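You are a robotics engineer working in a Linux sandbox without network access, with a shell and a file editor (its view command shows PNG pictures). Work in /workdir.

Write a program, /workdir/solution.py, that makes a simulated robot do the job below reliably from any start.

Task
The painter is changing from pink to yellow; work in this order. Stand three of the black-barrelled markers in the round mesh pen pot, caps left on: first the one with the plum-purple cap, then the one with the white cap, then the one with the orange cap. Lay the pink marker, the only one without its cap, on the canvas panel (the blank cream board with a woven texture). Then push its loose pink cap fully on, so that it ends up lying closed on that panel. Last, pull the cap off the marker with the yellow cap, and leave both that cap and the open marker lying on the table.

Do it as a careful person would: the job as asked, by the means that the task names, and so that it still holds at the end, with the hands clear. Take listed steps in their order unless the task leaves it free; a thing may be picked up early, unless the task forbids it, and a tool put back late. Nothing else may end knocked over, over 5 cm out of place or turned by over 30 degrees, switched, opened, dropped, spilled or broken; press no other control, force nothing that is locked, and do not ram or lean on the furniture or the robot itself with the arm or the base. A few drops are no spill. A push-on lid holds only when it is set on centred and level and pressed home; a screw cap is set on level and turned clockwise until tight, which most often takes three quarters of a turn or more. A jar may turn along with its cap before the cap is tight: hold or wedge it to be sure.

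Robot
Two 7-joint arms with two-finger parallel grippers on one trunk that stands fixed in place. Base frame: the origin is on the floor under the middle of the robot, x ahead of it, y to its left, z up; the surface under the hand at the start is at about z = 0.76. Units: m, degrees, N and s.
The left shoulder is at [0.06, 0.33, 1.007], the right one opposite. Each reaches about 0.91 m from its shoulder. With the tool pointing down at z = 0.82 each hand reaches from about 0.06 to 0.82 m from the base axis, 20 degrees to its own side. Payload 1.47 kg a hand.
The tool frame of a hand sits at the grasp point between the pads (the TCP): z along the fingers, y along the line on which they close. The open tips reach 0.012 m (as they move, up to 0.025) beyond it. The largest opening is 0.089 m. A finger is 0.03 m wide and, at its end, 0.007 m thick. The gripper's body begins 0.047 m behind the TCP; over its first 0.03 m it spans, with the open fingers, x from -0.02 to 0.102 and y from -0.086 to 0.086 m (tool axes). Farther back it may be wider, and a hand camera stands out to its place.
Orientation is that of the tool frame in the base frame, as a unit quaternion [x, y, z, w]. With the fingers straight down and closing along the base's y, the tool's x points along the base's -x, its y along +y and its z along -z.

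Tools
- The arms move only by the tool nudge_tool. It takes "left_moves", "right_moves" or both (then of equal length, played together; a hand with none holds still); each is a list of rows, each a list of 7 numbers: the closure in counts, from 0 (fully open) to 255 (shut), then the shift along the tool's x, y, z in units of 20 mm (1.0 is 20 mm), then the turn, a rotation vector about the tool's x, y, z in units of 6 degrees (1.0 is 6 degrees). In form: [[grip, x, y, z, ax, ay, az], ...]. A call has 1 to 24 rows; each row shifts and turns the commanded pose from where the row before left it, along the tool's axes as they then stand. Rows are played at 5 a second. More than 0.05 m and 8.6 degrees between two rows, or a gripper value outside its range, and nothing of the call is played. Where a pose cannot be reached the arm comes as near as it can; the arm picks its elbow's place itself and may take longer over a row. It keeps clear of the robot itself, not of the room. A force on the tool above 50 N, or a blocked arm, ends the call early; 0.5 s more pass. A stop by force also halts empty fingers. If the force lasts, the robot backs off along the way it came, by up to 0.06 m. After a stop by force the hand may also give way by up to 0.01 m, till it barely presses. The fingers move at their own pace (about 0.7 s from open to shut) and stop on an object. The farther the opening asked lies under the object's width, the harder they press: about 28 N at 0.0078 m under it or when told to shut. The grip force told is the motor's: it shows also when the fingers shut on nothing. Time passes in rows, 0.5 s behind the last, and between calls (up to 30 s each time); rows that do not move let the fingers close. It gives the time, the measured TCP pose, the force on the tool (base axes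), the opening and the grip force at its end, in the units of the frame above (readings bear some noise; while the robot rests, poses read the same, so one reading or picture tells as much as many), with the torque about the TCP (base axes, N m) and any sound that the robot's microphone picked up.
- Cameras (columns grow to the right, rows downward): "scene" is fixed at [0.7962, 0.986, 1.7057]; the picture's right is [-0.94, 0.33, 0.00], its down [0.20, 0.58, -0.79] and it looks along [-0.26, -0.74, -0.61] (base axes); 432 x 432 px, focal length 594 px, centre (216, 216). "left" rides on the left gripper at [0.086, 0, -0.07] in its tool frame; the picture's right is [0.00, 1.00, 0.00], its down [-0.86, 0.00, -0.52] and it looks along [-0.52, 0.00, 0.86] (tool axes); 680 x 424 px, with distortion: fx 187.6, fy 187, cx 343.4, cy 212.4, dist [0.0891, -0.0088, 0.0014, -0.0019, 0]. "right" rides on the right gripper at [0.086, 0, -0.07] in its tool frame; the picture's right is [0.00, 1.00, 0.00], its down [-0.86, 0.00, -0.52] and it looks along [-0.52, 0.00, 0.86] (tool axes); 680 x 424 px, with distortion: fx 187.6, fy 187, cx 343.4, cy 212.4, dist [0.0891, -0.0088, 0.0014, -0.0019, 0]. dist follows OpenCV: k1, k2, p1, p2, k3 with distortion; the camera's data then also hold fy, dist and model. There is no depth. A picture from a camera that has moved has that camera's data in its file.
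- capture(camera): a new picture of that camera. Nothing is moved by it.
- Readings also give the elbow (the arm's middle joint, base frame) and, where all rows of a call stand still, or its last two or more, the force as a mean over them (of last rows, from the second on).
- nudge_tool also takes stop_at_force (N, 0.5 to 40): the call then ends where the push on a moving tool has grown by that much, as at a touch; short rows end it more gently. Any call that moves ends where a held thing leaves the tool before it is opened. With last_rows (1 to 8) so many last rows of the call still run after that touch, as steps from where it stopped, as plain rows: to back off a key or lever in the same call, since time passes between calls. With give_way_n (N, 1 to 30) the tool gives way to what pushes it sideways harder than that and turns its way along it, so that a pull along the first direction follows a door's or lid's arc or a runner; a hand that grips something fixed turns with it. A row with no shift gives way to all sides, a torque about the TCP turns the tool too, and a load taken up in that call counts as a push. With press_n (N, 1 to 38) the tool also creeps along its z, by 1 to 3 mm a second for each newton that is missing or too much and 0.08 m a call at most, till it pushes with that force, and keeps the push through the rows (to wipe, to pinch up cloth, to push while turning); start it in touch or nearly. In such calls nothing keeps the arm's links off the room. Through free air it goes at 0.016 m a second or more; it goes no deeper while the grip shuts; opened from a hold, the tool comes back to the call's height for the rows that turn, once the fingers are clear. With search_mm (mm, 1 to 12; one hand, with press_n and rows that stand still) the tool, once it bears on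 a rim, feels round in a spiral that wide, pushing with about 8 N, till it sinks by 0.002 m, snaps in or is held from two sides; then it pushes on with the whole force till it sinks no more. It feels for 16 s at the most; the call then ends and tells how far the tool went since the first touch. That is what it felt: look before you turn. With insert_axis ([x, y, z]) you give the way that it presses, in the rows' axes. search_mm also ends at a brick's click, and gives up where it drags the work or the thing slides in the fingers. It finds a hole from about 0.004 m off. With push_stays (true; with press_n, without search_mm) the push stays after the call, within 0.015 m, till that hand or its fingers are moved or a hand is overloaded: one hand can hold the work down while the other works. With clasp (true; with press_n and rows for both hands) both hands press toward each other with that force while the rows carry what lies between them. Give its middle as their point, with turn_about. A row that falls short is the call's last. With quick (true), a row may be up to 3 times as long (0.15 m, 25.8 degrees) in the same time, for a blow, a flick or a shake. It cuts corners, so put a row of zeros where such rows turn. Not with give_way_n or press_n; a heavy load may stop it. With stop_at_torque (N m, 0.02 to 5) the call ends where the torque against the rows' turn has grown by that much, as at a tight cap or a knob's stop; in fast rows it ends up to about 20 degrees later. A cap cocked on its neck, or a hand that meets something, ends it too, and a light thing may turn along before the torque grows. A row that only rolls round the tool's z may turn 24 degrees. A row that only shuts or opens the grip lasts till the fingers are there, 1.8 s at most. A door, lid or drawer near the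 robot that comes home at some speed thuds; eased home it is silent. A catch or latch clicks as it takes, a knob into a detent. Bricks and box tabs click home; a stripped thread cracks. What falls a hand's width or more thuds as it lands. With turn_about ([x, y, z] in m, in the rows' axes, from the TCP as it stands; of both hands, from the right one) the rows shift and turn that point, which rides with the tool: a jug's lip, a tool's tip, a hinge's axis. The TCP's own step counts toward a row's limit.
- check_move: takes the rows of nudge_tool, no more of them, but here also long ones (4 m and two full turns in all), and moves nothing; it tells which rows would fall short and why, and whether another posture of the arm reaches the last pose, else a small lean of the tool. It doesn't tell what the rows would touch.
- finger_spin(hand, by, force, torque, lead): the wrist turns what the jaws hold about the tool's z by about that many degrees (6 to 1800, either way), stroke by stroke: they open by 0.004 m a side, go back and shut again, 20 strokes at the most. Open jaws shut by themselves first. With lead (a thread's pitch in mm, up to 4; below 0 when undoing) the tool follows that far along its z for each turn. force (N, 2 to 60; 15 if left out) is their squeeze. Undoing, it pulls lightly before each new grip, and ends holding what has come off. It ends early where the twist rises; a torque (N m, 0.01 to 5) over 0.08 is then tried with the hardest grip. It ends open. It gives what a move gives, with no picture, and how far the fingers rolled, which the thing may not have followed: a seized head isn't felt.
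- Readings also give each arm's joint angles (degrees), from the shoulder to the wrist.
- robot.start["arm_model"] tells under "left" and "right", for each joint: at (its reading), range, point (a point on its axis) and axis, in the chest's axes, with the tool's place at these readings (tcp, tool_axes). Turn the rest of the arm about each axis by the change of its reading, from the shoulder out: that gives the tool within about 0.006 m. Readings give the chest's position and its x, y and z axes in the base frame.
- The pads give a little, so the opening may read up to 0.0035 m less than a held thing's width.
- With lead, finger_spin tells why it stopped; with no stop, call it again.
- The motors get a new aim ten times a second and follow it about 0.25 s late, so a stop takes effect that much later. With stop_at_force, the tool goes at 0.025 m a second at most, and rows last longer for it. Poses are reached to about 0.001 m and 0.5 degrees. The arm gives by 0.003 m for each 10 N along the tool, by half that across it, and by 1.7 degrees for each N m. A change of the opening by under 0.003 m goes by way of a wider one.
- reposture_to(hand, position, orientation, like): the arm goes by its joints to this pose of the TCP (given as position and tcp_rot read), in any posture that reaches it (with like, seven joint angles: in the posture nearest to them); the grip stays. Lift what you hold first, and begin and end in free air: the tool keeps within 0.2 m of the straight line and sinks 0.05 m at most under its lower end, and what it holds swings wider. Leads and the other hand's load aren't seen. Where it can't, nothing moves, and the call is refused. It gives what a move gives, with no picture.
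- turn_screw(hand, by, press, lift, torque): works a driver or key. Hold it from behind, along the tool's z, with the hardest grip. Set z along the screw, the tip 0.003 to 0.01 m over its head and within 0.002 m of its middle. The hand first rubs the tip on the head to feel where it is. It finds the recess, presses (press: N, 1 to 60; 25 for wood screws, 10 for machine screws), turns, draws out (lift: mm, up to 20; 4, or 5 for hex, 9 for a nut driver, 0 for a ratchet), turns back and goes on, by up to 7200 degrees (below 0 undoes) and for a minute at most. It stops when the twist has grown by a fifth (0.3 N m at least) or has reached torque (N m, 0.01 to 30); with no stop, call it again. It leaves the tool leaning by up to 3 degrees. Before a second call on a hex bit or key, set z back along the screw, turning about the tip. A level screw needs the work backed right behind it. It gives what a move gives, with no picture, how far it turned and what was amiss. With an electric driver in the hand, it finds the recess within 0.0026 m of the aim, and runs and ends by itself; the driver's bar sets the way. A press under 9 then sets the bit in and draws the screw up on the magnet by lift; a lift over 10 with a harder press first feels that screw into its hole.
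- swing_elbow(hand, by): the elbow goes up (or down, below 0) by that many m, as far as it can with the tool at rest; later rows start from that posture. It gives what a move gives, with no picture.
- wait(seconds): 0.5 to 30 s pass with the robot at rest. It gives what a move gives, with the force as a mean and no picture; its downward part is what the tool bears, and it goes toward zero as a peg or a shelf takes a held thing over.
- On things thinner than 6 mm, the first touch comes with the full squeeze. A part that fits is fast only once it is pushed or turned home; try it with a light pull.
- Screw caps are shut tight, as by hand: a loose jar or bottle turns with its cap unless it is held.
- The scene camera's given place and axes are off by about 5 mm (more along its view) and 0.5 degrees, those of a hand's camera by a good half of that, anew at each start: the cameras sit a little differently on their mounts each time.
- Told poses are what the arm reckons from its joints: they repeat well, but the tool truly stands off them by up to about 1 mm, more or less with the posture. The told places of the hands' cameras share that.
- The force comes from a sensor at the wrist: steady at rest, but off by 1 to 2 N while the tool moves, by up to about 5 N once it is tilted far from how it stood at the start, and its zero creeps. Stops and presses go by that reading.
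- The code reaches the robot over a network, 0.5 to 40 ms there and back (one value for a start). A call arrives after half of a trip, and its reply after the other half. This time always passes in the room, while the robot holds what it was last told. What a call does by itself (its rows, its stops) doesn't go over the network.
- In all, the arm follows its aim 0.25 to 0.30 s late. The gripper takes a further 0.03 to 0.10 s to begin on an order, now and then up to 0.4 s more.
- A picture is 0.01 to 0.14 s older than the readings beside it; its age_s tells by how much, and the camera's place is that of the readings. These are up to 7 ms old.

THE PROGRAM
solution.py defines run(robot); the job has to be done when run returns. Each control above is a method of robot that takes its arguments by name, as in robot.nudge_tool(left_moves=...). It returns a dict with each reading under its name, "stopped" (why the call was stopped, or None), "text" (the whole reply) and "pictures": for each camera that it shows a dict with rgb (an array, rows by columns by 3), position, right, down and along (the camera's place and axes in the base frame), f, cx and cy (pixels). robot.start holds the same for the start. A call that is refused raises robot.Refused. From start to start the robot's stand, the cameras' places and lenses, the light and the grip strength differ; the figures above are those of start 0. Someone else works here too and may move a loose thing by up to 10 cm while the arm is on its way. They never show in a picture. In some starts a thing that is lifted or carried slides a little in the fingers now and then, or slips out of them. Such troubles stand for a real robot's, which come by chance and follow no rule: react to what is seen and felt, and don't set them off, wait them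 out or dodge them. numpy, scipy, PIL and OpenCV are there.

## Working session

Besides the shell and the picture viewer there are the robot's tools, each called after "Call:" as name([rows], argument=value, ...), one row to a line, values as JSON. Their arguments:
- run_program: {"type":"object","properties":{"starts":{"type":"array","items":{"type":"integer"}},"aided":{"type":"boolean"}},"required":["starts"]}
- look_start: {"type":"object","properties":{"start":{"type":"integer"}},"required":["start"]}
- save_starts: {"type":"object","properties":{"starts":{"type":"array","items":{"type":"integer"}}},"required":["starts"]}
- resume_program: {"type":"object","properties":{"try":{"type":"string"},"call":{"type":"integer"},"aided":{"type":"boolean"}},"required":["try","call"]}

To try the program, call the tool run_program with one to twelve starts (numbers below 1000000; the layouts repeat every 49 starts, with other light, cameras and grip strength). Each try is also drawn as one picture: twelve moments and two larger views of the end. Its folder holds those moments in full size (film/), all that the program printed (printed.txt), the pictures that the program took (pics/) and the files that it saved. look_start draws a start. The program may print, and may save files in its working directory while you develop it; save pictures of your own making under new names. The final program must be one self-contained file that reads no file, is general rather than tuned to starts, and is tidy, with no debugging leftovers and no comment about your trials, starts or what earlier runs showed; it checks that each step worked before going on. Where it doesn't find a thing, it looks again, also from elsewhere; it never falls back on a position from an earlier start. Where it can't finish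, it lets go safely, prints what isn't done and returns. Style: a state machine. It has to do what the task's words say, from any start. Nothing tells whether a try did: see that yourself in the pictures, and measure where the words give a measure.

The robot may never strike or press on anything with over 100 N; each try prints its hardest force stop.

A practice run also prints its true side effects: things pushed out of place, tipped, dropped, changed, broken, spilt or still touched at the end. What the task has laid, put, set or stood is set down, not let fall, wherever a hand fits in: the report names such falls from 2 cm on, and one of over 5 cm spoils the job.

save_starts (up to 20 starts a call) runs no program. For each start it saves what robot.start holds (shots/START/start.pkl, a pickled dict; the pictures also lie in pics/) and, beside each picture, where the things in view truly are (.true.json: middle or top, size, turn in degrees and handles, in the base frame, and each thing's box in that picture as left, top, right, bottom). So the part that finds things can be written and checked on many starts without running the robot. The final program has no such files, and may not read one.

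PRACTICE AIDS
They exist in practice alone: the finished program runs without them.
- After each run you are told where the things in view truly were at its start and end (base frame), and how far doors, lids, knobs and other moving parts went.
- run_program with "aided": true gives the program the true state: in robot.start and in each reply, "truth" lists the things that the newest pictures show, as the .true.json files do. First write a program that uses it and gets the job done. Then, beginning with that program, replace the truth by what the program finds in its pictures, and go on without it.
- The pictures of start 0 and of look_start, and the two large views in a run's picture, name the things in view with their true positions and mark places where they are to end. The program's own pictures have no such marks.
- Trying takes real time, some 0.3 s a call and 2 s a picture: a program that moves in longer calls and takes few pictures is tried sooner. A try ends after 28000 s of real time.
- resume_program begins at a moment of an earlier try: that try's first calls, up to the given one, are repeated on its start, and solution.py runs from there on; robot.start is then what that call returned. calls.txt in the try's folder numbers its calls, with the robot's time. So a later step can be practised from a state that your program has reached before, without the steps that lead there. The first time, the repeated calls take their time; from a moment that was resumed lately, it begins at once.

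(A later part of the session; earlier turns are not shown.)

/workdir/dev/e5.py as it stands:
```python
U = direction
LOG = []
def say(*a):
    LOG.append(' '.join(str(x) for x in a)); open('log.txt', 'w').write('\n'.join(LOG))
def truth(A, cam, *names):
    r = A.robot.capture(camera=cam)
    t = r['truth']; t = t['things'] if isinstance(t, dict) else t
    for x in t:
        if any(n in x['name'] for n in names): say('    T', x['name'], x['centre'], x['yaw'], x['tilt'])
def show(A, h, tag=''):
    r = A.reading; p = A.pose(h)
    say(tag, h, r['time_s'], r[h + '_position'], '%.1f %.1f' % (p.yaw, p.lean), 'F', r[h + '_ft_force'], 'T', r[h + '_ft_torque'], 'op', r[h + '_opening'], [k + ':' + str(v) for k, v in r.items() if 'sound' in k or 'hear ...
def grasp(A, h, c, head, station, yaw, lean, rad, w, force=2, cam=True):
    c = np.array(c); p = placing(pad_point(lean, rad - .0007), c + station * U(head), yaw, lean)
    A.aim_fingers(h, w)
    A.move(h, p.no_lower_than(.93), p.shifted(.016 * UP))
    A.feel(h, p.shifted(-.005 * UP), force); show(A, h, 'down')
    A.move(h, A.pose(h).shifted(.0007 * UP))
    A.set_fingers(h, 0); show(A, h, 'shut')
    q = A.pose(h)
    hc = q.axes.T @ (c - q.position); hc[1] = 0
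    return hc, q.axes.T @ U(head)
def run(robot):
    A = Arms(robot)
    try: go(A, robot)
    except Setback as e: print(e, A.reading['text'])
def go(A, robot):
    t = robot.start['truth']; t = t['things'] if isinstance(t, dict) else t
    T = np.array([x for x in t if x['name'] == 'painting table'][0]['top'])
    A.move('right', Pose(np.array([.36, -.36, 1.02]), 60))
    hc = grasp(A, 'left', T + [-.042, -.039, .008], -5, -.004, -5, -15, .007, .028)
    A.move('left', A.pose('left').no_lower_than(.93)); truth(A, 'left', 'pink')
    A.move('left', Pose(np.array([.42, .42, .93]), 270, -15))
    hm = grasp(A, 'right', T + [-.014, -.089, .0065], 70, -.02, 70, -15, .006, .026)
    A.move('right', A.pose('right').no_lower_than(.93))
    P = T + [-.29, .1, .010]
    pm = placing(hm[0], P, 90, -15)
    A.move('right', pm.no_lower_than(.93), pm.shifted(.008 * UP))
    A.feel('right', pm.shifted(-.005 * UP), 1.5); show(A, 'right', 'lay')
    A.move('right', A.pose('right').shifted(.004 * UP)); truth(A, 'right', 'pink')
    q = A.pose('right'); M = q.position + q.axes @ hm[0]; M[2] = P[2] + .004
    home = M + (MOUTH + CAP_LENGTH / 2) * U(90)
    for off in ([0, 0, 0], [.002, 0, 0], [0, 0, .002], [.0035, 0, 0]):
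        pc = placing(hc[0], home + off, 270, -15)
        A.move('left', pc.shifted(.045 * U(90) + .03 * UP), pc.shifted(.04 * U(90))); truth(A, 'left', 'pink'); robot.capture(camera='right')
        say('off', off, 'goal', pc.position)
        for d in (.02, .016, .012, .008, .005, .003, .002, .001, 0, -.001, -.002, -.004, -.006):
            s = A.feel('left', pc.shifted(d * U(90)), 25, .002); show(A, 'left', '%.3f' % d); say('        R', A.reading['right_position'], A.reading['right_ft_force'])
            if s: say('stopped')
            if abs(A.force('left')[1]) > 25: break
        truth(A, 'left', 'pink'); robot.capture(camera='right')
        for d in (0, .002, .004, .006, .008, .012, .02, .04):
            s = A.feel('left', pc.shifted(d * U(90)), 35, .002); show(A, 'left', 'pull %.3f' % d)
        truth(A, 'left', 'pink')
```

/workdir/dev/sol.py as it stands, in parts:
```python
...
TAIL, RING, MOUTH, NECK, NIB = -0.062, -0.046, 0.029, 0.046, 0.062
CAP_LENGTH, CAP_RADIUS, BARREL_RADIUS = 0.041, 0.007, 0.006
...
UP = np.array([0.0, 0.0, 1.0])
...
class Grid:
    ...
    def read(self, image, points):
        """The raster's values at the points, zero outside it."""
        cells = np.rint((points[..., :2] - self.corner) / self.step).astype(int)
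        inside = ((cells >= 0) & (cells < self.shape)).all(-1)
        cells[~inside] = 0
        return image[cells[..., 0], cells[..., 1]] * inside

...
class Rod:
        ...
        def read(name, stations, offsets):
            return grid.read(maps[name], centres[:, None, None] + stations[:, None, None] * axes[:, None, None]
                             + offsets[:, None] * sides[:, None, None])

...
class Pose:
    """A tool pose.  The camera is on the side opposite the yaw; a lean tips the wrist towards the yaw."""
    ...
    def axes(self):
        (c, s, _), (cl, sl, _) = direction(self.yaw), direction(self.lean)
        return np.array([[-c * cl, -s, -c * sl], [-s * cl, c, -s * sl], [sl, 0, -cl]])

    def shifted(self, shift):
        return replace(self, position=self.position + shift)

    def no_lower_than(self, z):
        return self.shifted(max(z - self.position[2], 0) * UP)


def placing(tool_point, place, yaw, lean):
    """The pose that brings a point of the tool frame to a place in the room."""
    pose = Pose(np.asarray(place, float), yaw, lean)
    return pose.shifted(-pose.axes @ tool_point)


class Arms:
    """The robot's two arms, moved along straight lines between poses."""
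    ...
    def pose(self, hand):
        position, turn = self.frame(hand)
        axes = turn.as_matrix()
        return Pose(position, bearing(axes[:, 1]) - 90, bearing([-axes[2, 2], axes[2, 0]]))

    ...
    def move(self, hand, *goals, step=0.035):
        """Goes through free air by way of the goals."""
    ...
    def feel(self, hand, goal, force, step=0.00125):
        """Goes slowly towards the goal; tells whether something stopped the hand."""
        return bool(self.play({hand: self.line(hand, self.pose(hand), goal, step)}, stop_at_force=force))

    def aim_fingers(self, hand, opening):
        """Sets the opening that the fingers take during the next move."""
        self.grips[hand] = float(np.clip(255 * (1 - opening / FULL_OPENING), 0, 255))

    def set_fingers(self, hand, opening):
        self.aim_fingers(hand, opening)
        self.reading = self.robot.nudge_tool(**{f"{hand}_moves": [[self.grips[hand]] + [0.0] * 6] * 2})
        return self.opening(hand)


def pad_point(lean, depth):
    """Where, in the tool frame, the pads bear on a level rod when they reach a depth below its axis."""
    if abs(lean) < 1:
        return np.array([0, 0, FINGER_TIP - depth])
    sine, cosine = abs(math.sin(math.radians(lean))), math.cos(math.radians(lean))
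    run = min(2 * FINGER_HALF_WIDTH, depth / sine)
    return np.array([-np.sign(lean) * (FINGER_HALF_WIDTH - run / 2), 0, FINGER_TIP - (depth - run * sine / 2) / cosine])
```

```bash
cd /workdir; cut -c1-190 runs/009_start2/log.txt | grep -v '^        R' | head -120
```

```text
down left 19.3 [0.6213, 0.0613, 0.7888] -4.8 -15.2 F [0.1, 0.1, 0.4] T [-0.01, 0.03, 0.01] op 0.0276 []
shut left 21.8 [0.6213, 0.0614, 0.7893] -4.8 -15.2 F [0.4, -0.1, 0.8] T [-0.04, 0.01, 0.0] op 0.0139 []
    T pink paint marker [0.684, -0.035, 0.766] 148.0 90
    T pink marker cap [0.628, 0.062, 0.908] 102.0 90
down right 43.1 [0.6481, -0.0091, 0.7884] 70.1 -15.2 F [-0.3, -0.1, 0.1] T [0.02, -0.04, -0.01] op 0.0256 []
shut right 45.6 [0.6485, -0.0092, 0.7892] 70.0 -15.2 F [-0.2, -0.2, 0.2] T [0.02, -0.03, -0.01] op 0.0 []
lay right 55.1 [0.3796, 0.178, 0.7913] -269.8 -15.0 F [-0.2, -0.3, 0.4] T [0.03, -0.03, -0.01] op 0.0 []
    T pink paint marker [0.684, -0.035, 0.766] 148.0 90
    T pink marker cap [0.421, 0.416, 0.908] 68.0 91
    T pink paint marker [0.684, -0.035, 0.766] 148.0 90
    T pink marker cap [0.381, 0.292, 0.772] 85.0 91
off [0, 0, 0] goal [0.3793437  0.25553767 0.79532116]
0.020 left 62.3 [0.3796, 0.2752, 0.7957] -90.1 -15.0 F [0.1, -0.1, 0.0] T [0.02, 0.01, -0.02] op 0.0139 []
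0.016 left 63.8 [0.3785, 0.2718, 0.7958] -90.1 -15.0 F [0.4, -0.1, -0.2] T [0.02, 0.04, -0.03] op 0.0139 []
0.012 left 65.5 [0.3801, 0.2682, 0.7954] -90.1 -15.0 F [0.1, 0.0, -0.3] T [0.0, 0.0, -0.02] op 0.0139 []
0.008 left 67.3 [0.379, 0.2634, 0.7955] -89.5 -14.7 F [-0.2, -0.3, -0.3] T [0.05, -0.04, -0.01] op 0.0139 []
0.005 left 68.8 [0.3797, 0.2597, 0.7952] -90.1 -14.9 F [-0.1, -0.1, 0.0] T [0.04, -0.02, -0.01] op 0.0139 []
0.003 left 70.2 [0.3795, 0.2591, 0.7951] -90.0 -15.4 F [0.0, 0.1, 0.0] T [0.01, -0.01, -0.02] op 0.0139 []
0.002 left 71.5 [0.379, 0.257, 0.7954] -90.1 -14.9 F [0.0, -0.2, -0.1] T [0.04, 0.0, -0.02] op 0.0139 []
0.001 left 72.9 [0.3792, 0.257, 0.7955] -90.0 -14.7 F [0.1, -0.1, 0.1] T [0.03, -0.01, -0.02] op 0.0139 []
0.000 left 74.2 [0.38, 0.2555, 0.7953] -90.0 -15.4 F [0.2, -0.1, 0.1] T [0.03, 0.01, -0.02] op 0.0139 []
-0.001 left 75.5 [0.3787, 0.2544, 0.7951] -90.1 -14.9 F [0.0, 0.1, -0.2] T [-0.01, -0.01, -0.02] op 0.0139 []
-0.002 left 76.9 [0.3799, 0.254, 0.7953] -90.1 -14.9 F [0.0, 0.1, 0.0] T [0.0, -0.01, -0.02] op 0.0139 []
-0.004 left 78.4 [0.3792, 0.2511, 0.7954] -90.0 -14.7 F [0.2, -0.3, 0.0] T [0.05, 0.02, -0.03] op 0.0139 []
-0.006 left 79.8 [0.3793, 0.2496, 0.7953] -90.0 -15.4 F [0.2, 0.0, -0.3] T [0.0, 0.01, -0.03] op 0.0139 []
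    T pink paint marker [0.684, -0.035, 0.766] 148.0 90
    T pink marker cap [0.381, 0.245, 0.772] 76.0 91
pull 0.000 left 81.6 [0.3788, 0.2553, 0.7953] -90.1 -15.0 F [0.2, -0.3, 0.0] T [0.05, 0.02, -0.03] op 0.0139 []
pull 0.002 left 83.1 [0.3793, 0.2579, 0.7954] -90.0 -14.7 F [0.2, -0.2, -0.3] T [0.02, 0.01, -0.02] op 0.0139 []
pull 0.004 left 84.5 [0.3796, 0.259, 0.7953] -89.5 -15.0 F [-0.1, -0.2, 0.0] T [0.04, -0.02, -0.02] op 0.0139 []
pull 0.006 left 86.0 [0.3793, 0.2618, 0.7952] -90.0 -15.0 F [0.0, -0.3, -0.1] T [0.04, 0.0, -0.02] op 0.0139 []
pull 0.008 left 87.4 [0.3794, 0.2633, 0.7951] -90.1 -15.3 F [-0.1, -0.3, -0.1] T [0.04, -0.02, -0.02] op 0.0139 []
pull 0.012 left 89.1 [0.3789, 0.2673, 0.7952] -90.0 -15.0 F [-0.4, -0.4, 0.0] T [0.05, -0.06, 0.0] op 0.0139 []
pull 0.020 left 91.2 [0.38, 0.2757, 0.7952] -90.0 -15.0 F [0.1, -0.2, 0.1] T [0.04, -0.01, -0.02] op 0.0139 []
pull 0.040 left 94.4 [0.3794, 0.2953, 0.7949] -90.0 -14.8 F [0.3, -0.4, -0.1] T [0.06, 0.04, -0.03] op 0.0139 []
    T pink paint marker [0.684, -0.035, 0.766] 148.0 90
    T pink marker cap [0.381, 0.291, 0.772] 57.0 91
    T pink paint marker [0.684, -0.035, 0.766] 148.0 90
    T pink marker cap [0.382, 0.291, 0.773] 90.0 91
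off [0.002, 0, 0] goal [0.3813437  0.25553767 0.79532116]
0.020 left 99.4 [0.3807, 0.2754, 0.7956] -90.2 -14.8 F [-0.1, -0.1, -0.1] T [0.02, -0.02, -0.01] op 0.0139 []
0.016 left 100.9 [0.3819, 0.2716, 0.7955] -90.1 -15.1 F [-0.1, -0.1, -0.1] T [0.02, -0.01, -0.02] op 0.0139 []
0.012 left 102.7 [0.381, 0.2675, 0.7952] -89.7 -15.3 F [0.0, -0.2, -0.1] T [0.04, 0.0, -0.03] op 0.0139 []
0.008 left 104.2 [0.3813, 0.2638, 0.7955] -90.1 -14.8 F [0.0, 0.0, -0.1] T [0.0, 0.0, -0.02] op 0.0139 []
0.005 left 105.7 [0.3818, 0.2598, 0.795] -90.0 -15.2 F [-0.3, 0.4, 1.9] T [0.05, -0.03, -0.01] op 0.0139 []
0.003 left 107.1 [0.3809, 0.2586, 0.7952] -90.1 -14.7 F [-0.1, -0.3, -0.1] T [0.05, -0.01, -0.01] op 0.0139 []
0.002 left 108.4 [0.3814, 0.2573, 0.7952] -89.5 -15.2 F [0.2, -0.2, 0.1] T [0.05, 0.02, -0.03] op 0.0139 []
0.001 left 109.8 [0.3813, 0.2569, 0.7954] -90.1 -14.7 F [0.1, -0.1, -0.1] T [0.03, 0.01, -0.02] op 0.0139 []
0.000 left 111.1 [0.3815, 0.2558, 0.7952] -90.2 -15.2 F [0.0, -0.3, -0.2] T [0.03, -0.01, -0.02] op 0.0139 []
-0.001 left 112.5 [0.3811, 0.2544, 0.7957] -90.1 -15.1 F [0.2, -0.4, -0.1] T [0.06, 0.02, -0.02] op 0.0139 []
-0.002 left 113.8 [0.3816, 0.2531, 0.7954] -90.1 -15.1 F [0.2, -0.3, -0.1] T [0.04, 0.02, -0.03] op 0.0139 []
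-0.004 left 115.1 [0.381, 0.2518, 0.7954] -89.5 -14.8 F [0.1, -0.4, 0.0] T [0.07, 0.0, -0.02] op 0.0139 []
-0.006 left 116.7 [0.3815, 0.2496, 0.7956] -90.1 -15.1 F [0.0, -0.3, -0.1] T [0.04, -0.01, -0.02] op 0.0139 []
    T pink paint marker [0.684, -0.035, 0.766] 148.0 90
    T pink marker cap [0.383, 0.245, 0.772] 91.0 91
pull 0.000 left 118.5 [0.3811, 0.2554, 0.795] -90.2 -14.8 F [0.0, -0.3, 0.2] T [0.06, -0.02, -0.02] op 0.0139 []
pull 0.002 left 120.0 [0.3814, 0.2574, 0.7954] -89.8 -15.0 F [0.1, -0.4, -0.1] T [0.05, 0.01, -0.02] op 0.0139 []
pull 0.004 left 121.6 [0.3809, 0.2589, 0.7953] -89.8 -15.0 F [0.2, -0.3, -0.2] T [0.03, 0.02, -0.03] op 0.0139 []
pull 0.006 left 123.1 [0.3812, 0.2617, 0.7952] -90.3 -15.0 F [0.0, -0.5, 0.0] T [0.08, -0.01, -0.02] op 0.0139 []
pull 0.008 left 124.5 [0.3815, 0.264, 0.7952] -89.8 -15.0 F [-0.1, -0.6, 0.1] T [0.1, -0.02, -0.02] op 0.0139 []
pull 0.012 left 126.0 [0.3813, 0.2678, 0.7952] -89.9 -14.8 F [0.1, -0.2, 0.1] T [0.03, 0.01, -0.02] op 0.0139 []
pull 0.020 left 127.9 [0.3815, 0.2753, 0.795] -90.3 -15.1 F [0.2, -0.3, -0.1] T [0.05, 0.02, -0.03] op 0.0139 []
pull 0.040 left 131.3 [0.3817, 0.2958, 0.7952] -89.8 -15.1 F [0.0, -0.3, 0.2] T [0.06, -0.01, -0.02] op 0.0139 []
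    T pink paint marker [0.684, -0.035, 0.766] 148.0 90
    T pink marker cap [0.383, 0.292, 0.772] 83.0 91
    T pink paint marker [0.684, -0.035, 0.766] 148.0 90
    T pink marker cap [0.381, 0.291, 0.774] 71.0 91
off [0, 0, 0.002] goal [0.3793437  0.25553767 0.79732116]
0.020 left 136.1 [0.3791, 0.2767, 0.7973] -90.0 -14.7 F [0.2, -0.6, -0.4] T [0.08, 0.02, -0.02] op 0.0139 []
0.016 left 137.8 [0.3795, 0.2709, 0.7977] -89.8 -15.1 F [0.0, -0.3, 0.0] T [0.05, -0.02, -0.01] op 0.0139 []
0.012 left 139.4 [0.3791, 0.2675, 0.7977] -89.8 -15.1 F [0.0, -0.5, -0.1] T [0.08, 0.0, -0.01] op 0.0139 []
0.008 left 140.9 [0.379, 0.2631, 0.7967] -90.5 -14.7 F [0.0, -0.5, -0.1] T [0.08, -0.01, -0.01] op 0.0139 []
0.005 left 142.4 [0.38, 0.2607, 0.7976] -89.9 -15.0 F [0.1, -0.2, 0.0] T [0.04, 0.01, -0.03] op 0.0139 []
0.003 left 144.0 [0.3787, 0.2585, 0.7978] -89.9 -15.0 F [0.3, -0.3, -0.2] T [0.05, 0.03, -0.03] op 0.0139 []
0.002 left 145.3 [0.38, 0.2578, 0.7967] -89.9 -15.0 F [0.3, -0.4, -0.1] T [0.06, 0.04, -0.03] op 0.0139 []
0.001 left 146.7 [0.3791, 0.2567, 0.7974] -89.9 -15.0 F [0.3, -0.5, -0.4] T [0.06, 0.03, -0.03] op 0.0139 []
0.000 left 148.0 [0.3797, 0.2553, 0.7974] -89.9 -15.0 F [0.2, -0.4, -0.2] T [0.05, 0.02, -0.02] op 0.0139 []
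-0.001 left 149.3 [0.3791, 0.2543, 0.7976] -89.9 -15.0 F [0.3, -0.5, -0.1] T [0.08, 0.04, -0.02] op 0.0139 []
-0.002 left 150.7 [0.3785, 0.2535, 0.7976] -90.5 -15.1 F [0.2, -0.6, -0.3] T [0.08, 0.01, -0.02] op 0.0139 []
-0.004 left 152.2 [0.3804, 0.2519, 0.7966] -89.9 -14.8 F [0.1, -0.6, 0.2] T [0.1, 0.0, -0.02] op 0.0139 []
-0.006 left 153.8 [0.3789, 0.2497, 0.797] -89.9 -15.2 F [0.1, -0.4, -0.1] T [0.06, 0.0, -0.02] op 0.0139 []
    T pink paint marker [0.684, -0.035, 0.766] 148.0 90
    T pink marker cap [0.38, 0.245, 0.774] 73.0 91
pull 0.000 left 155.6 [0.3795, 0.2549, 0.7974] -89.9 -15.2 F [-0.1, -0.6, -0.1] T [0.09, -0.02, -0.02] op 0.0139 []
pull 0.002 left 157.1 [0.379, 0.2579, 0.7976] -90.4 -14.8 F [0.1, -0.4, 0.0] T [0.06, -0.01, -0.02] op 0.0139 []
pull 0.004 left 158.4 [0.3795, 0.2594, 0.7975] -89.9 -14.8 F [-0.1, -0.4, -0.2] T [0.06, -0.02, -0.02] op 0.0139 []
pull 0.006 left 160.0 [0.3795, 0.2614, 0.7974] -89.9 -15.2 F [0.1, -0.5, -0.5] T [0.05, 0.01, -0.03] op 0.0139 []
pull 0.008 left 161.5 [0.3789, 0.264, 0.7972] -89.9 -15.2 F [0.1, -0.5, -0.1] T [0.07, 0.0, -0.02] op 0.0139 []
pull 0.012 left 163.1 [0.3792, 0.2673, 0.7974] -90.4 -14.8 F [-0.1, -0.5, -0.4] T [0.06, -0.03, -0.02] op 0.0139 []
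pull 0.020 left 165.2 [0.3795, 0.2755, 0.7972] -89.9 -14.7 F [0.1, -0.3, -0.2] T [0.04, 0.01, -0.03] op 0.0139 []
pull 0.040 left 168.6 [0.3795, 0.2962, 0.7973] -89.9 -15.1 F [0.3, -0.5, -0.2] T [0.07, 0.03, -0.03] op 0.0139 []
    T pink paint marker [0.684, -0.035, 0.766] 148.0 90
    T pink marker cap [0.381, 0.292, 0.774] 73.0 91
    T pink paint marker [0.684, -0.035, 0.766] 148.0 90
    T pink marker cap [0.385, 0.291, 0.772] 74.0 91
off [0.0035, 0, 0] goal [0.3828437  0.25553767 0.79532116]
0.020 left 173.6 [0.383, 0.2752, 0.7952] -89.9 -14.7 F [-0.1, -0.5, -0.3] T [0.07, -0.01, -0.02] op 0.0139 []
0.016 left 175.1 [0.3826, 0.2713, 0.7953] -90.5 -15.0 F [0.0, -0.3, -0.2] T [0.05, 0.0, -0.02] op 0.0139 []
0.012 left 176.7 [0.3828, 0.268, 0.7956] -90.0 -15.4 F [-0.1, -0.1, -0.2] T [0.02, -0.03, -0.01] op 0.0139 []
0.008 left 178.4 [0.3822, 0.263, 0.7953] -89.9 -14.7 F [-0.1, -0.4, -0.1] T [0.07, -0.02, -0.02] op 0.0139 []
0.005 left 179.9 [0.3832, 0.2608, 0.7953] -89.8 -15.0 F [0.0, -0.2, -0.3] T [0.03, -0.01, -0.02] op 0.0139 []
0.003 left 181.5 [0.3832, 0.2588, 0.7953] -89.9 -15.1 F [0.0, -0.6, -0.3] T [0.08, -0.01, -0.02] op 0.0139 []
0.002 left 182.8 [0.3826, 0.2574, 0.7953] -89.8 -15.0 F [0.0, -0.3, -0.3] T [0.04, -0.01, -0.02] op 0.0139 []
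0.001 left 184.2 [0.3828, 0.256, 0.7954] -90.3 -15.0 F [-0.1, -0.3, 0.1] T [0.05, -0.02, -0.02] op 0.0139 []
0.000 left 185.5 [0.3828, 0.2559, 0.7954] -89.9 -14.8 F [-0.1, -0.4, -0.1] T [0.07, -0.02, -0.02] op 0.0139 []
-0.001 left 186.8 [0.3828, 0.2549, 0.7955] -90.0 -15.1 F [0.3, -0.4, -0.1] T [0.06, 0.04, -0.04] op 0.0139 []
-0.002 left 188.2 [0.3831, 0.253, 0.7958] -89.8 -15.1 F [-0.1, -0.3, -0.2] T [0.04, -0.01, -0.02] op 0.0139 []
-0.004 left 189.5 [0.3827, 0.2515, 0.7953] -90.5 -15.0 F [-0.1, -0.3, 0.0] T [0.06, -0.01, -0.02] op 0.0139 []
-0.006 left 190.8 [0.3827, 0.25, 0.7952] -89.8 -15.0 F [0.0, -0.4, 0.1] T [0.07, -0.01, -0.02] op 0.0139 []
    T pink paint marker [0.684, -0.035, 0.766] 148.0 90
    T pink marker cap [0.384, 0.246, 0.772] 76.0 91
pull 0.000 left 192.7 [0.3825, 0.2556, 0.7952] -89.8 -15.0 F [-0.1, -0.2, 0.0] T [0.02, -0.03, -0.02] op 0.0139 []
pull 0.002 left 194.0 [0.3833, 0.2569, 0.7949] -89.8 -15.0 F [-0.1, -0.5, -0.2] T [0.07, -0.03, -0.02] op 0.0139 []
pull 0.004 left 195.5 [0.3829, 0.2599, 0.7952] -90.2 -14.8 F [-0.1, -0.2, -0.2] T [0.04, -0.03, -0.02] op 0.0139 []
pull 0.006 left 196.9 [0.3826, 0.2614, 0.7952] -90.2 -14.8 F [-0.1, -0.1, -0.2] T [0.01, -0.02, -0.02] op 0.0139 []
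pull 0.008 left 198.4 [0.3827, 0.2635, 0.7952] -89.7 -15.2 F [-0.1, -0.2, -0.2] T [0.03, -0.03, -0.01] op 0.0139 []
pull 0.012 left 200.2 [0.383, 0.2677, 0.7955] -90.2 -15.1 F [-0.1, -0.4, 0.0] T [0.07, -0.03, -0.02] op 0.0139 []
pull 0.020 left 202.1 [0.3835, 0.2752, 0.7951] -90.2 -15.1 F [0.0, -0.2, -0.1] T [0.04, -0.01, -0.03] op 0.0139 []
pull 0.040 left 205.4 [0.3822, 0.2965, 0.7955] -90.2 -15.1 F [0.0, -0.5, -0.1] T [0.08, -0.02, -0.02] op 0.0139 []
    T pink paint marker [0.684, -0.035, 0.766] 148.0 90
```

```bash
cd /workdir/runs/009_start2; ls pics | head -12 | tr '\n' ' '; ls film | tr '\n' ' '; head -12 calls.txt | tr '\n' ';'; python3 - <<'E'
import cv2,glob,numpy as np
f=sorted(glob.glob('pics/*left.png'))[1]
a=cv2.imread(f); fl=sorted(glob.glob('film/*.png'))
b=[cv2.resize(cv2.imread(x),(424,424)) for x in fl[1:3]]
cv2.imwrite('/tmp/m.png',np.hstack([a]+b))
E
```

```text
000_left.json 000_left.png 000_right.json 000_right.png 000_scene.json 000_scene.png 012_left.json 012_left.png 029_right.json 029_right.png 032_left.json 032_left.png 00_0s.png 01_21s.png 02_38s.png 03_59s.png 04_72s.png 05_89s.png 06_101s.png 07_120s.png 08_136s.png 09_162s.png 10_180s.png 11_205s.png 1 5.4 s nudge_tool;2 10.3 s nudge_tool;3 14.5 s nudge_tool;4 18.3 s nudge_tool;5 19.3 s wait;6 20.6 s nudge_tool;7 21.8 s nudge_tool;8 23.9 s nudge_tool;9 23.9 s capture;10 29.4 s nudge_tool;11 33.7 s nudge_tool;12 38.5 s nudge_tool;
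```

View /tmp/m.png

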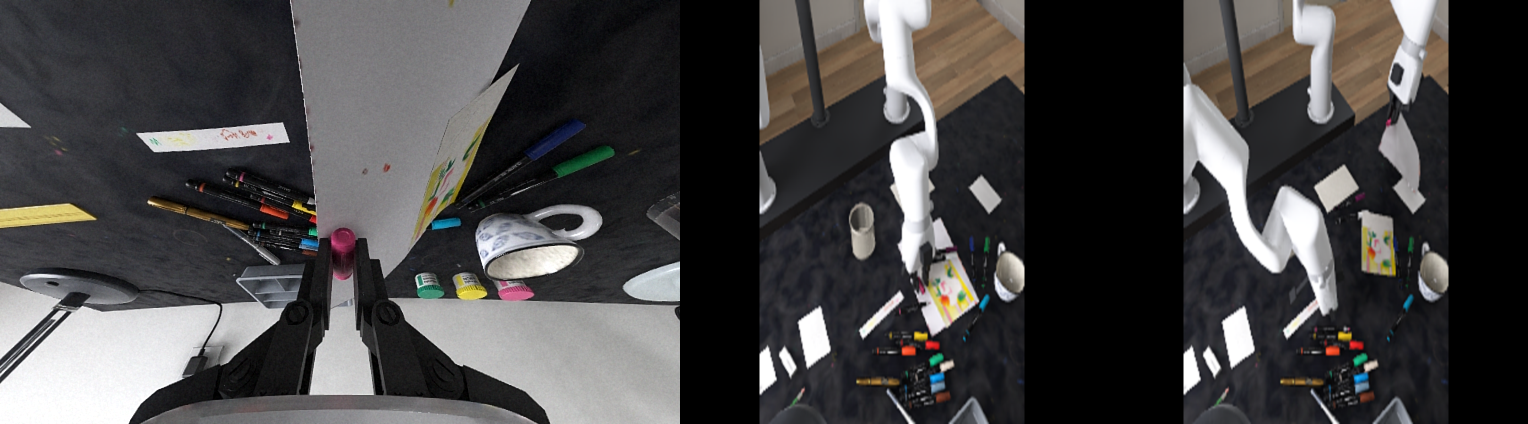

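```bash
cd /workdir; ls -l --time-style=full-iso runs/009_start2/{solution.py,calls.txt,log.txt,film.png} runs/009_start2/pics/012_left.png solution.py runs/009_start2/pics/000_left.png | awk '{print $7,$9}'; python3 - <<'E'
s=open('/workdir/dev/e5.py').read()
head=s[:s.index("def grasp(")]
head=head.replace("x['centre'], x['yaw'], x['tilt'])","x['centre'], x.get('yaw'), x.get('tilt'), [c[2] for c in x.get('corners', [])])\n    return {x['name']: x for x in t}")
head+='''
def run(robot):
    A = Arms(robot)
    t = robot.start['truth']; t = t['things'] if isinstance(t, dict) else t
    T = np.array([x for x in t if x['name'] == 'painting table'][0]['top'])
    try: {(67, 10): pinch, (72, 10): plum}.get((round(T[0] * 100), round(T[1] * 100)), capping)(A, robot, T)
    except Setback as e: print(e, A.reading['text'])
def down(A, h, c, head, station, yaw, lean, rad, w, clear, force=2):
    c = np.array(c); p = placing(pad_point(lean, c[2] - .76 - clear), c + station * U(head), yaw, lean)
    A.aim_fingers(h, w)
    if A.pose(h).position[2] > .85: A.move(h, p.no_lower_than(.93), p.shifted(.016 * UP))
    s = A.feel(h, p, force); show(A, h, 'down %s %.4f' % (s, p.position[2]))
    return p
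def shut(A, h, c, head):
    A.set_fingers(h, 0); show(A, h, 'shut')
    q = A.pose(h)
    hc = q.axes.T @ (c - q.position); hc[1] = 0
    return hc, q.axes.T @ U(head)
def pinch(A, robot, T):
    A.move('right', Pose(np.array([.36, -.36, 1.02]), 60))
    for lean, w, clear in ((-15, .028, .004), (-15, .028, .003), (-15, .028, .0025), (-15, .028, .002), (-15, .028, -1), (-15, .028, .0015), (-15, .028, .001)):
        say('clear', clear)
        p = down(A, 'left', T + [-.042, -.039, .008], -5, -.004, -5, lean, .007, w, max(clear, -.002))
        if clear < 0: A.move('left', A.pose('left').shifted(.0025 * UP))
        p = A.pose('left'); shut(A, 'left', T, 0)
        A.move('left', p.shifted(.02 * UP)); truth(A, 'left', 'pink marker', 'backing', 'flower')
        A.feel('left', p, 2); A.set_fingers('left', w); A.move('left', p.shifted(.012 * UP))
def plum(A, robot, T):
    A.move('right', Pose(np.array([.36, -.36, 1.02]), 60))
    c = T + [-.076, .0625, .007]
    for force in (2, 4, 8):
        p = down(A, 'left', c, 67.3, -.05, 67.3, 0, .006, .016, .003, force); truth(A, 'left', 'plum p', 'white p', 'backing', 'flower')
    shut(A, 'left', c, 67.3); A.move('left', p.shifted(.03 * UP));  truth(A, 'left', 'plum p', 'white p', 'backing', 'flower')
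def capping(A, robot, T):
    A.move('right', Pose(np.array([.36, -.36, 1.02]), 60))
    c = T + [-.042, -.039, .008]
    down(A, 'left', c, -5, -.004, -5, -15, .007, .022, .0035); hc = shut(A, 'left', c, -5)
    A.move('left', A.pose('left').no_lower_than(.93)); t = truth(A, 'left', 'pink', 'backing')
    A.move('left', Pose(np.array([.42, .42, .93]), 270, -15))
    c = T + [-.014, -.089, .0062]
    down(A, 'right', c, 70, -.02, 70, -15, .006, .022, .0015); hm = shut(A, 'right', c, 70)
    A.move('right', A.pose('right').no_lower_than(.93))
    P = T + [-.29, .1, .010]
    pm = placing(hm[0], P, 90, -15)
    A.move('right', pm.no_lower_than(.93), pm.shifted(.004 * UP)); truth(A, 'right', 'pink')
    home = P + .004 * UP + (MOUTH + CAP_LENGTH / 2) * U(90)
    for off in ([0, 0, 0], [.002, 0, 0], [0, 0, .0025]):
        pc = placing(hc[0], home + off, 270, -15)
        A.move('left', pc.shifted(.045 * U(90) + .02 * UP), pc.shifted(.04 * U(90))); truth(A, 'left', 'pink')
        say('off', off, 'goal', pc.position)
        for d, f in ((-.008, 3), (-.008, 8), (-.008, 15), (-.008, 25)):
            s = A.feel('left', pc.shifted(d * U(90)), f, .001); show(A, 'left', 'push %s %d' % (s, f)); say('        R', A.reading['right_position'], A.reading['right_ft_force'])
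            truth(A, 'left', 'pink')
        robot.capture(camera='right')
        for f in (4, 8, 15, 30):
            s = A.feel('left', pc.shifted(.04 * U(90)), f, .001); show(A, 'left', 'pull %s %d' % (s, f))
            if not s: break
        truth(A, 'left', 'pink')
'''
head=head.replace("def say(*a):","""def say(*a):""")
open('/workdir/dev/e6.py','w').write(head)
s=open('/workdir/src/c_move.py').read()
open('/workdir/dev/hook.py','w').write('''
_play = Arms.play
class _Spy:
    def __init__(s, r): s._r = r; s.start = r.start; s.Refused = r.Refused
    def __getattr__(s, n):
        def f(**k):
            r = getattr(s._r, n)(**k)
            if n not in ('capture', 'check_move'):
                for l in r['text'].split('\\n'):
                    if not l.startswith(('left_', 'right_', 'chest', 'time_s')): say('      >>', l[:170])
            return r
        return f
_run = run
def run(robot): _run(_Spy(robot))
''')
E
cat dev/sol.py dev/e6.py dev/hook.py > solution.py
```

```text
00:00:00.000000000 runs/009_start2/calls.txt
00:00:00.000000000 runs/009_start2/film.png
13:24:11.146147929 runs/009_start2/log.txt
00:00:00.000000000 runs/009_start2/pics/000_left.png
00:00:00.000000000 runs/009_start2/pics/012_left.png
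13:06:27.408328222 runs/009_start2/solution.py
13:05:49.489421411 solution.py
```

Call:
run_program(starts=[2,4,3], aided=true)

```text
start 2: the program ran to its end; ended at 110 s after 58 calls; force stops 0; side effects: none; picture: runs/010_start2/film.png
truly, at the start (base frame, m): plum paint marker middle [0.594, 0.163, 0.767], turned -125.0 degrees; pen pot middle [0.43, -0.05, 0.809], turned -90.0 degrees; white paint marker middle [0.608, 0.149, 0.768], turned -155.0 degrees; orange paint marker middle [0.698, -0.094, 0.767], turned -123.0 degrees; pink paint marker middle [0.656, 0.011, 0.766], turned -110.0 degrees; small canvas panel middle [0.38, 0.2, 0.762], turned -90.0 degrees; yellow paint marker middle [0.693, -0.044, 0.767], turned -123.0 degrees; painting table top [0.67, 0.1, 0.76], turned -90.0 degrees; paper test strip middle [0.612, -0.081, 0.761], its own corners [[0.599, -0.002, 0.76], [0.604, -0.16, 0.76], [0.626, -0.159, 0.76], [0.62, -0.002, 0.76]], 100% lying open; daisy sketch card middle [0.54, -0.285, 0.762], its own corners [[0.491, -0.244, 0.76], [0.484, -0.317, 0.76], [0.589, -0.326, 0.76], [0.595, -0.253, 0.76]], 100% lying open; pink marker cap middle [0.628, 0.061, 0.768], turned 147.0 degrees
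truly, at the end (base frame, m): plum paint marker middle [0.576, 0.186, 0.767], turned 160.0 degrees; pen pot middle [0.43, -0.05, 0.809], turned -90.0 degrees; white paint marker middle [0.592, 0.176, 0.767], turned 158.0 degrees; orange paint marker middle [0.698, -0.094, 0.767], turned -123.0 degrees; pink paint marker middle [0.691, -0.025, 0.766], turned -123.0 degrees; small canvas panel middle [0.38, 0.2, 0.762], turned -90.0 degrees; yellow paint marker middle [0.693, -0.046, 0.767], turned -123.0 degrees; painting table top [0.67, 0.1, 0.76], turned -90.0 degrees; pink marker cap middle [0.63, 0.062, 0.768], turned 155.0 degrees; stained backing sheet middle [0.627, 0.149, 0.76], its own corners [[0.514, 0.251, 0.76], [0.497, 0.07, 0.761], [0.74, 0.047, 0.761], [0.758, 0.228, 0.76]], 100% lying open; flower painting middle [0.669, 0.155, 0.762], its own corners [[0.588, 0.211, 0.761], [0.591, 0.095, 0.761], [0.75, 0.099, 0.763], [0.747, 0.215, 0.766]], 100% lying open; yellow marker cap middle [0.72, -0.006, 0.767], turned -123.0 degrees; red paint marker middle [0.725, -0.025, 0.767], turned -126.0 degrees; red marker cap middle [0.752, 0.015, 0.767], turned -126.0 degrees; paper test strip middle [0.612, -0.081, 0.761], its own corners [[0.599, -0.002, 0.76], [0.604, -0.16, 0.76], [0.626, -0.159, 0.76], [0.62, -0.002, 0.76]], 100% lying open; orange marker cap middle [0.724, -0.053, 0.767], turned -123.0 degrees

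start 4: the program ran to its end; ended at 25 s after 13 calls; force stops 0; side effects: plum marker is still touched; picture: runs/010_start4/film.png
truly, at the start (base frame, m): plum paint marker middle [0.644, 0.162, 0.767], turned -125.0 degrees; pen pot middle [0.48, -0.05, 0.809], turned -90.0 degrees; white paint marker middle [0.658, 0.149, 0.768], turned -155.0 degrees; orange paint marker middle [0.748, -0.094, 0.767], turned -123.0 degrees; pink paint marker middle [0.706, 0.011, 0.766], turned -110.0 degrees; small canvas panel middle [0.43, 0.2, 0.762], turned -90.0 degrees; yellow paint marker middle [0.743, -0.044, 0.767], turned -123.0 degrees; painting table top [0.72, 0.1, 0.76], turned -90.0 degrees; daisy sketch card middle [0.59, -0.285, 0.762], its own corners [[0.541, -0.244, 0.76], [0.534, -0.317, 0.76], [0.639, -0.326, 0.76], [0.645, -0.253, 0.76]], 100% lying open; paper test strip middle [0.662, -0.081, 0.761], its own corners [[0.649, -0.002, 0.76], [0.654, -0.16, 0.76], [0.676, -0.16, 0.76], [0.67, -0.002, 0.76]], 100% lying open
truly, at the end (base frame, m): plum paint marker middle [0.643, 0.165, 0.791], turned -76.0 degrees; pen pot middle [0.48, -0.05, 0.809], turned -90.0 degrees; white paint marker middle [0.657, 0.149, 0.768], turned 162.0 degrees; orange paint marker middle [0.748, -0.094, 0.767], turned -123.0 degrees; pink paint marker middle [0.707, 0.011, 0.766], turned -110.0 degrees; small canvas panel middle [0.43, 0.2, 0.762], turned -90.0 degrees; yellow paint marker middle [0.743, -0.044, 0.767], turned -123.0 degrees; painting table top [0.72, 0.1, 0.76], turned -90.0 degrees; stained backing sheet middle [0.676, 0.13, 0.76], its own corners [[0.566, 0.235, 0.76], [0.544, 0.055, 0.761], [0.787, 0.025,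 0.761], [0.809, 0.205, 0.76]], 100% lying open; pink marker cap middle [0.678, 0.061, 0.768], turned 137.0 degrees; white marker cap middle [0.672, 0.195, 0.769], turned 162.0 degrees; plum marker cap middle [0.662, 0.209, 0.793], turned -75.0 degrees; flower painting middle [0.718, 0.134, 0.762], its own corners [[0.639, 0.192, 0.761], [0.639, 0.076, 0.761], [0.798, 0.076, 0.763], [0.798, 0.191, 0.766]], 100% lying open; dark blue paint marker middle [0.731, 0.249, 0.767], turned -37.0 degrees; dark blue marker cap middle [0.692, 0.278, 0.767], turned -37.0 degrees; yellow marker cap middle [0.77, -0.004, 0.767], turned -123.0 degrees

start 3: the program ran to its end; ended at 152 s after 73 calls; force stops 0; side effects: pink marker is still touched; pink marker/cap is still touched; picture: runs/010_start3/film.png
truly, at the start (base frame, m): plum paint marker middle [0.594, 0.112, 0.767], turned -125.0 degrees; pen pot middle [0.43, -0.1, 0.809], turned -90.0 degrees; white paint marker middle [0.608, 0.099, 0.768], turned -155.0 degrees; orange paint marker middle [0.698, -0.144, 0.767], turned -123.0 degrees; pink paint marker middle [0.656, -0.039, 0.766], turned -110.0 degrees; small canvas panel middle [0.38, 0.15, 0.762], turned -90.0 degrees; yellow paint marker middle [0.693, -0.094, 0.767], turned -123.0 degrees; painting table top [0.67, 0.05, 0.76], turned -90.0 degrees; paper test strip middle [0.612, -0.131, 0.761], its own corners [[0.599, -0.052, 0.76], [0.604, -0.21, 0.76], [0.626, -0.21, 0.76], [0.62, -0.052, 0.76]], 100% lying open; daisy sketch card middle [0.54, -0.335, 0.762], its own corners [[0.491, -0.294, 0.76], [0.484, -0.367, 0.76], [0.589, -0.376, 0.76], [0.595, -0.303, 0.76]], 100% lying open; pink marker cap middle [0.628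, 0.011, 0.768], turned 147.0 degrees; gold marker cap middle [0.702, -0.246, 0.768], turned -124.0 degrees; eraser middle [0.55, -0.42, 0.766], turned -164.0 degrees; red paint marker middle [0.725, -0.075, 0.767], turned -126.0 degrees; orange marker cap middle [0.724, -0.103, 0.767], turned -123.0 degrees; gold metallic marker middle [0.728, -0.206, 0.767], turned -124.0 degrees
truly, at the end (base frame, m): plum paint marker middle [0.594, 0.112, 0.767], turned -127.0 degrees; pen pot middle [0.43, -0.1, 0.809], turned -90.0 degrees; white paint marker middle [0.608, 0.099, 0.768], turned -155.0 degrees; orange paint marker middle [0.698, -0.144, 0.767], turned -123.0 degrees; pink paint marker middle [0.38, 0.158, 0.775], turned -139.0 degrees; small canvas panel middle [0.38, 0.15, 0.762], turned -90.0 degrees; yellow paint marker middle [0.693, -0.094, 0.767], turned -123.0 degrees; painting table top [0.67, 0.05, 0.76], turned -90.0 degrees; pink marker cap middle [0.38, 0.242, 0.777], turned -101.0 degrees; blank watercolour card middle [0.55, 0.385, 0.761], its own corners [[0.495, 0.418, 0.76], [0.5, 0.344, 0.76], [0.605, 0.352, 0.76], [0.6, 0.425, 0.76]], 100% lying open; plum marker cap middle [0.613, 0.157, 0.769], turned -128.0 degrees; white marker cap middle [0.625, 0.144, 0.769], turned -155.0 degrees; stained backing sheet middle [0.626, 0.08, 0.76], its own corners [[0.516, 0.185, 0.76], [0.494, 0.005, 0.761], [0.737, -0.025, 0.761], [0.759, 0.155, 0.76]], 100% lying open; dark blue marker cap middle [0.642, 0.228, 0.767], turned -37.0 degrees; dark green marker cap middle [0.672, 0.273, 0.767], turned -51.0 degrees; flower painting middle [0.668, 0.084, 0.762], its own corners [[0.589, 0.142, 0.761], [0.589, 0.026, 0.761], [0.748, 0.026, 0.763],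 [0.747, 0.141, 0.766]], 100% lying open
```

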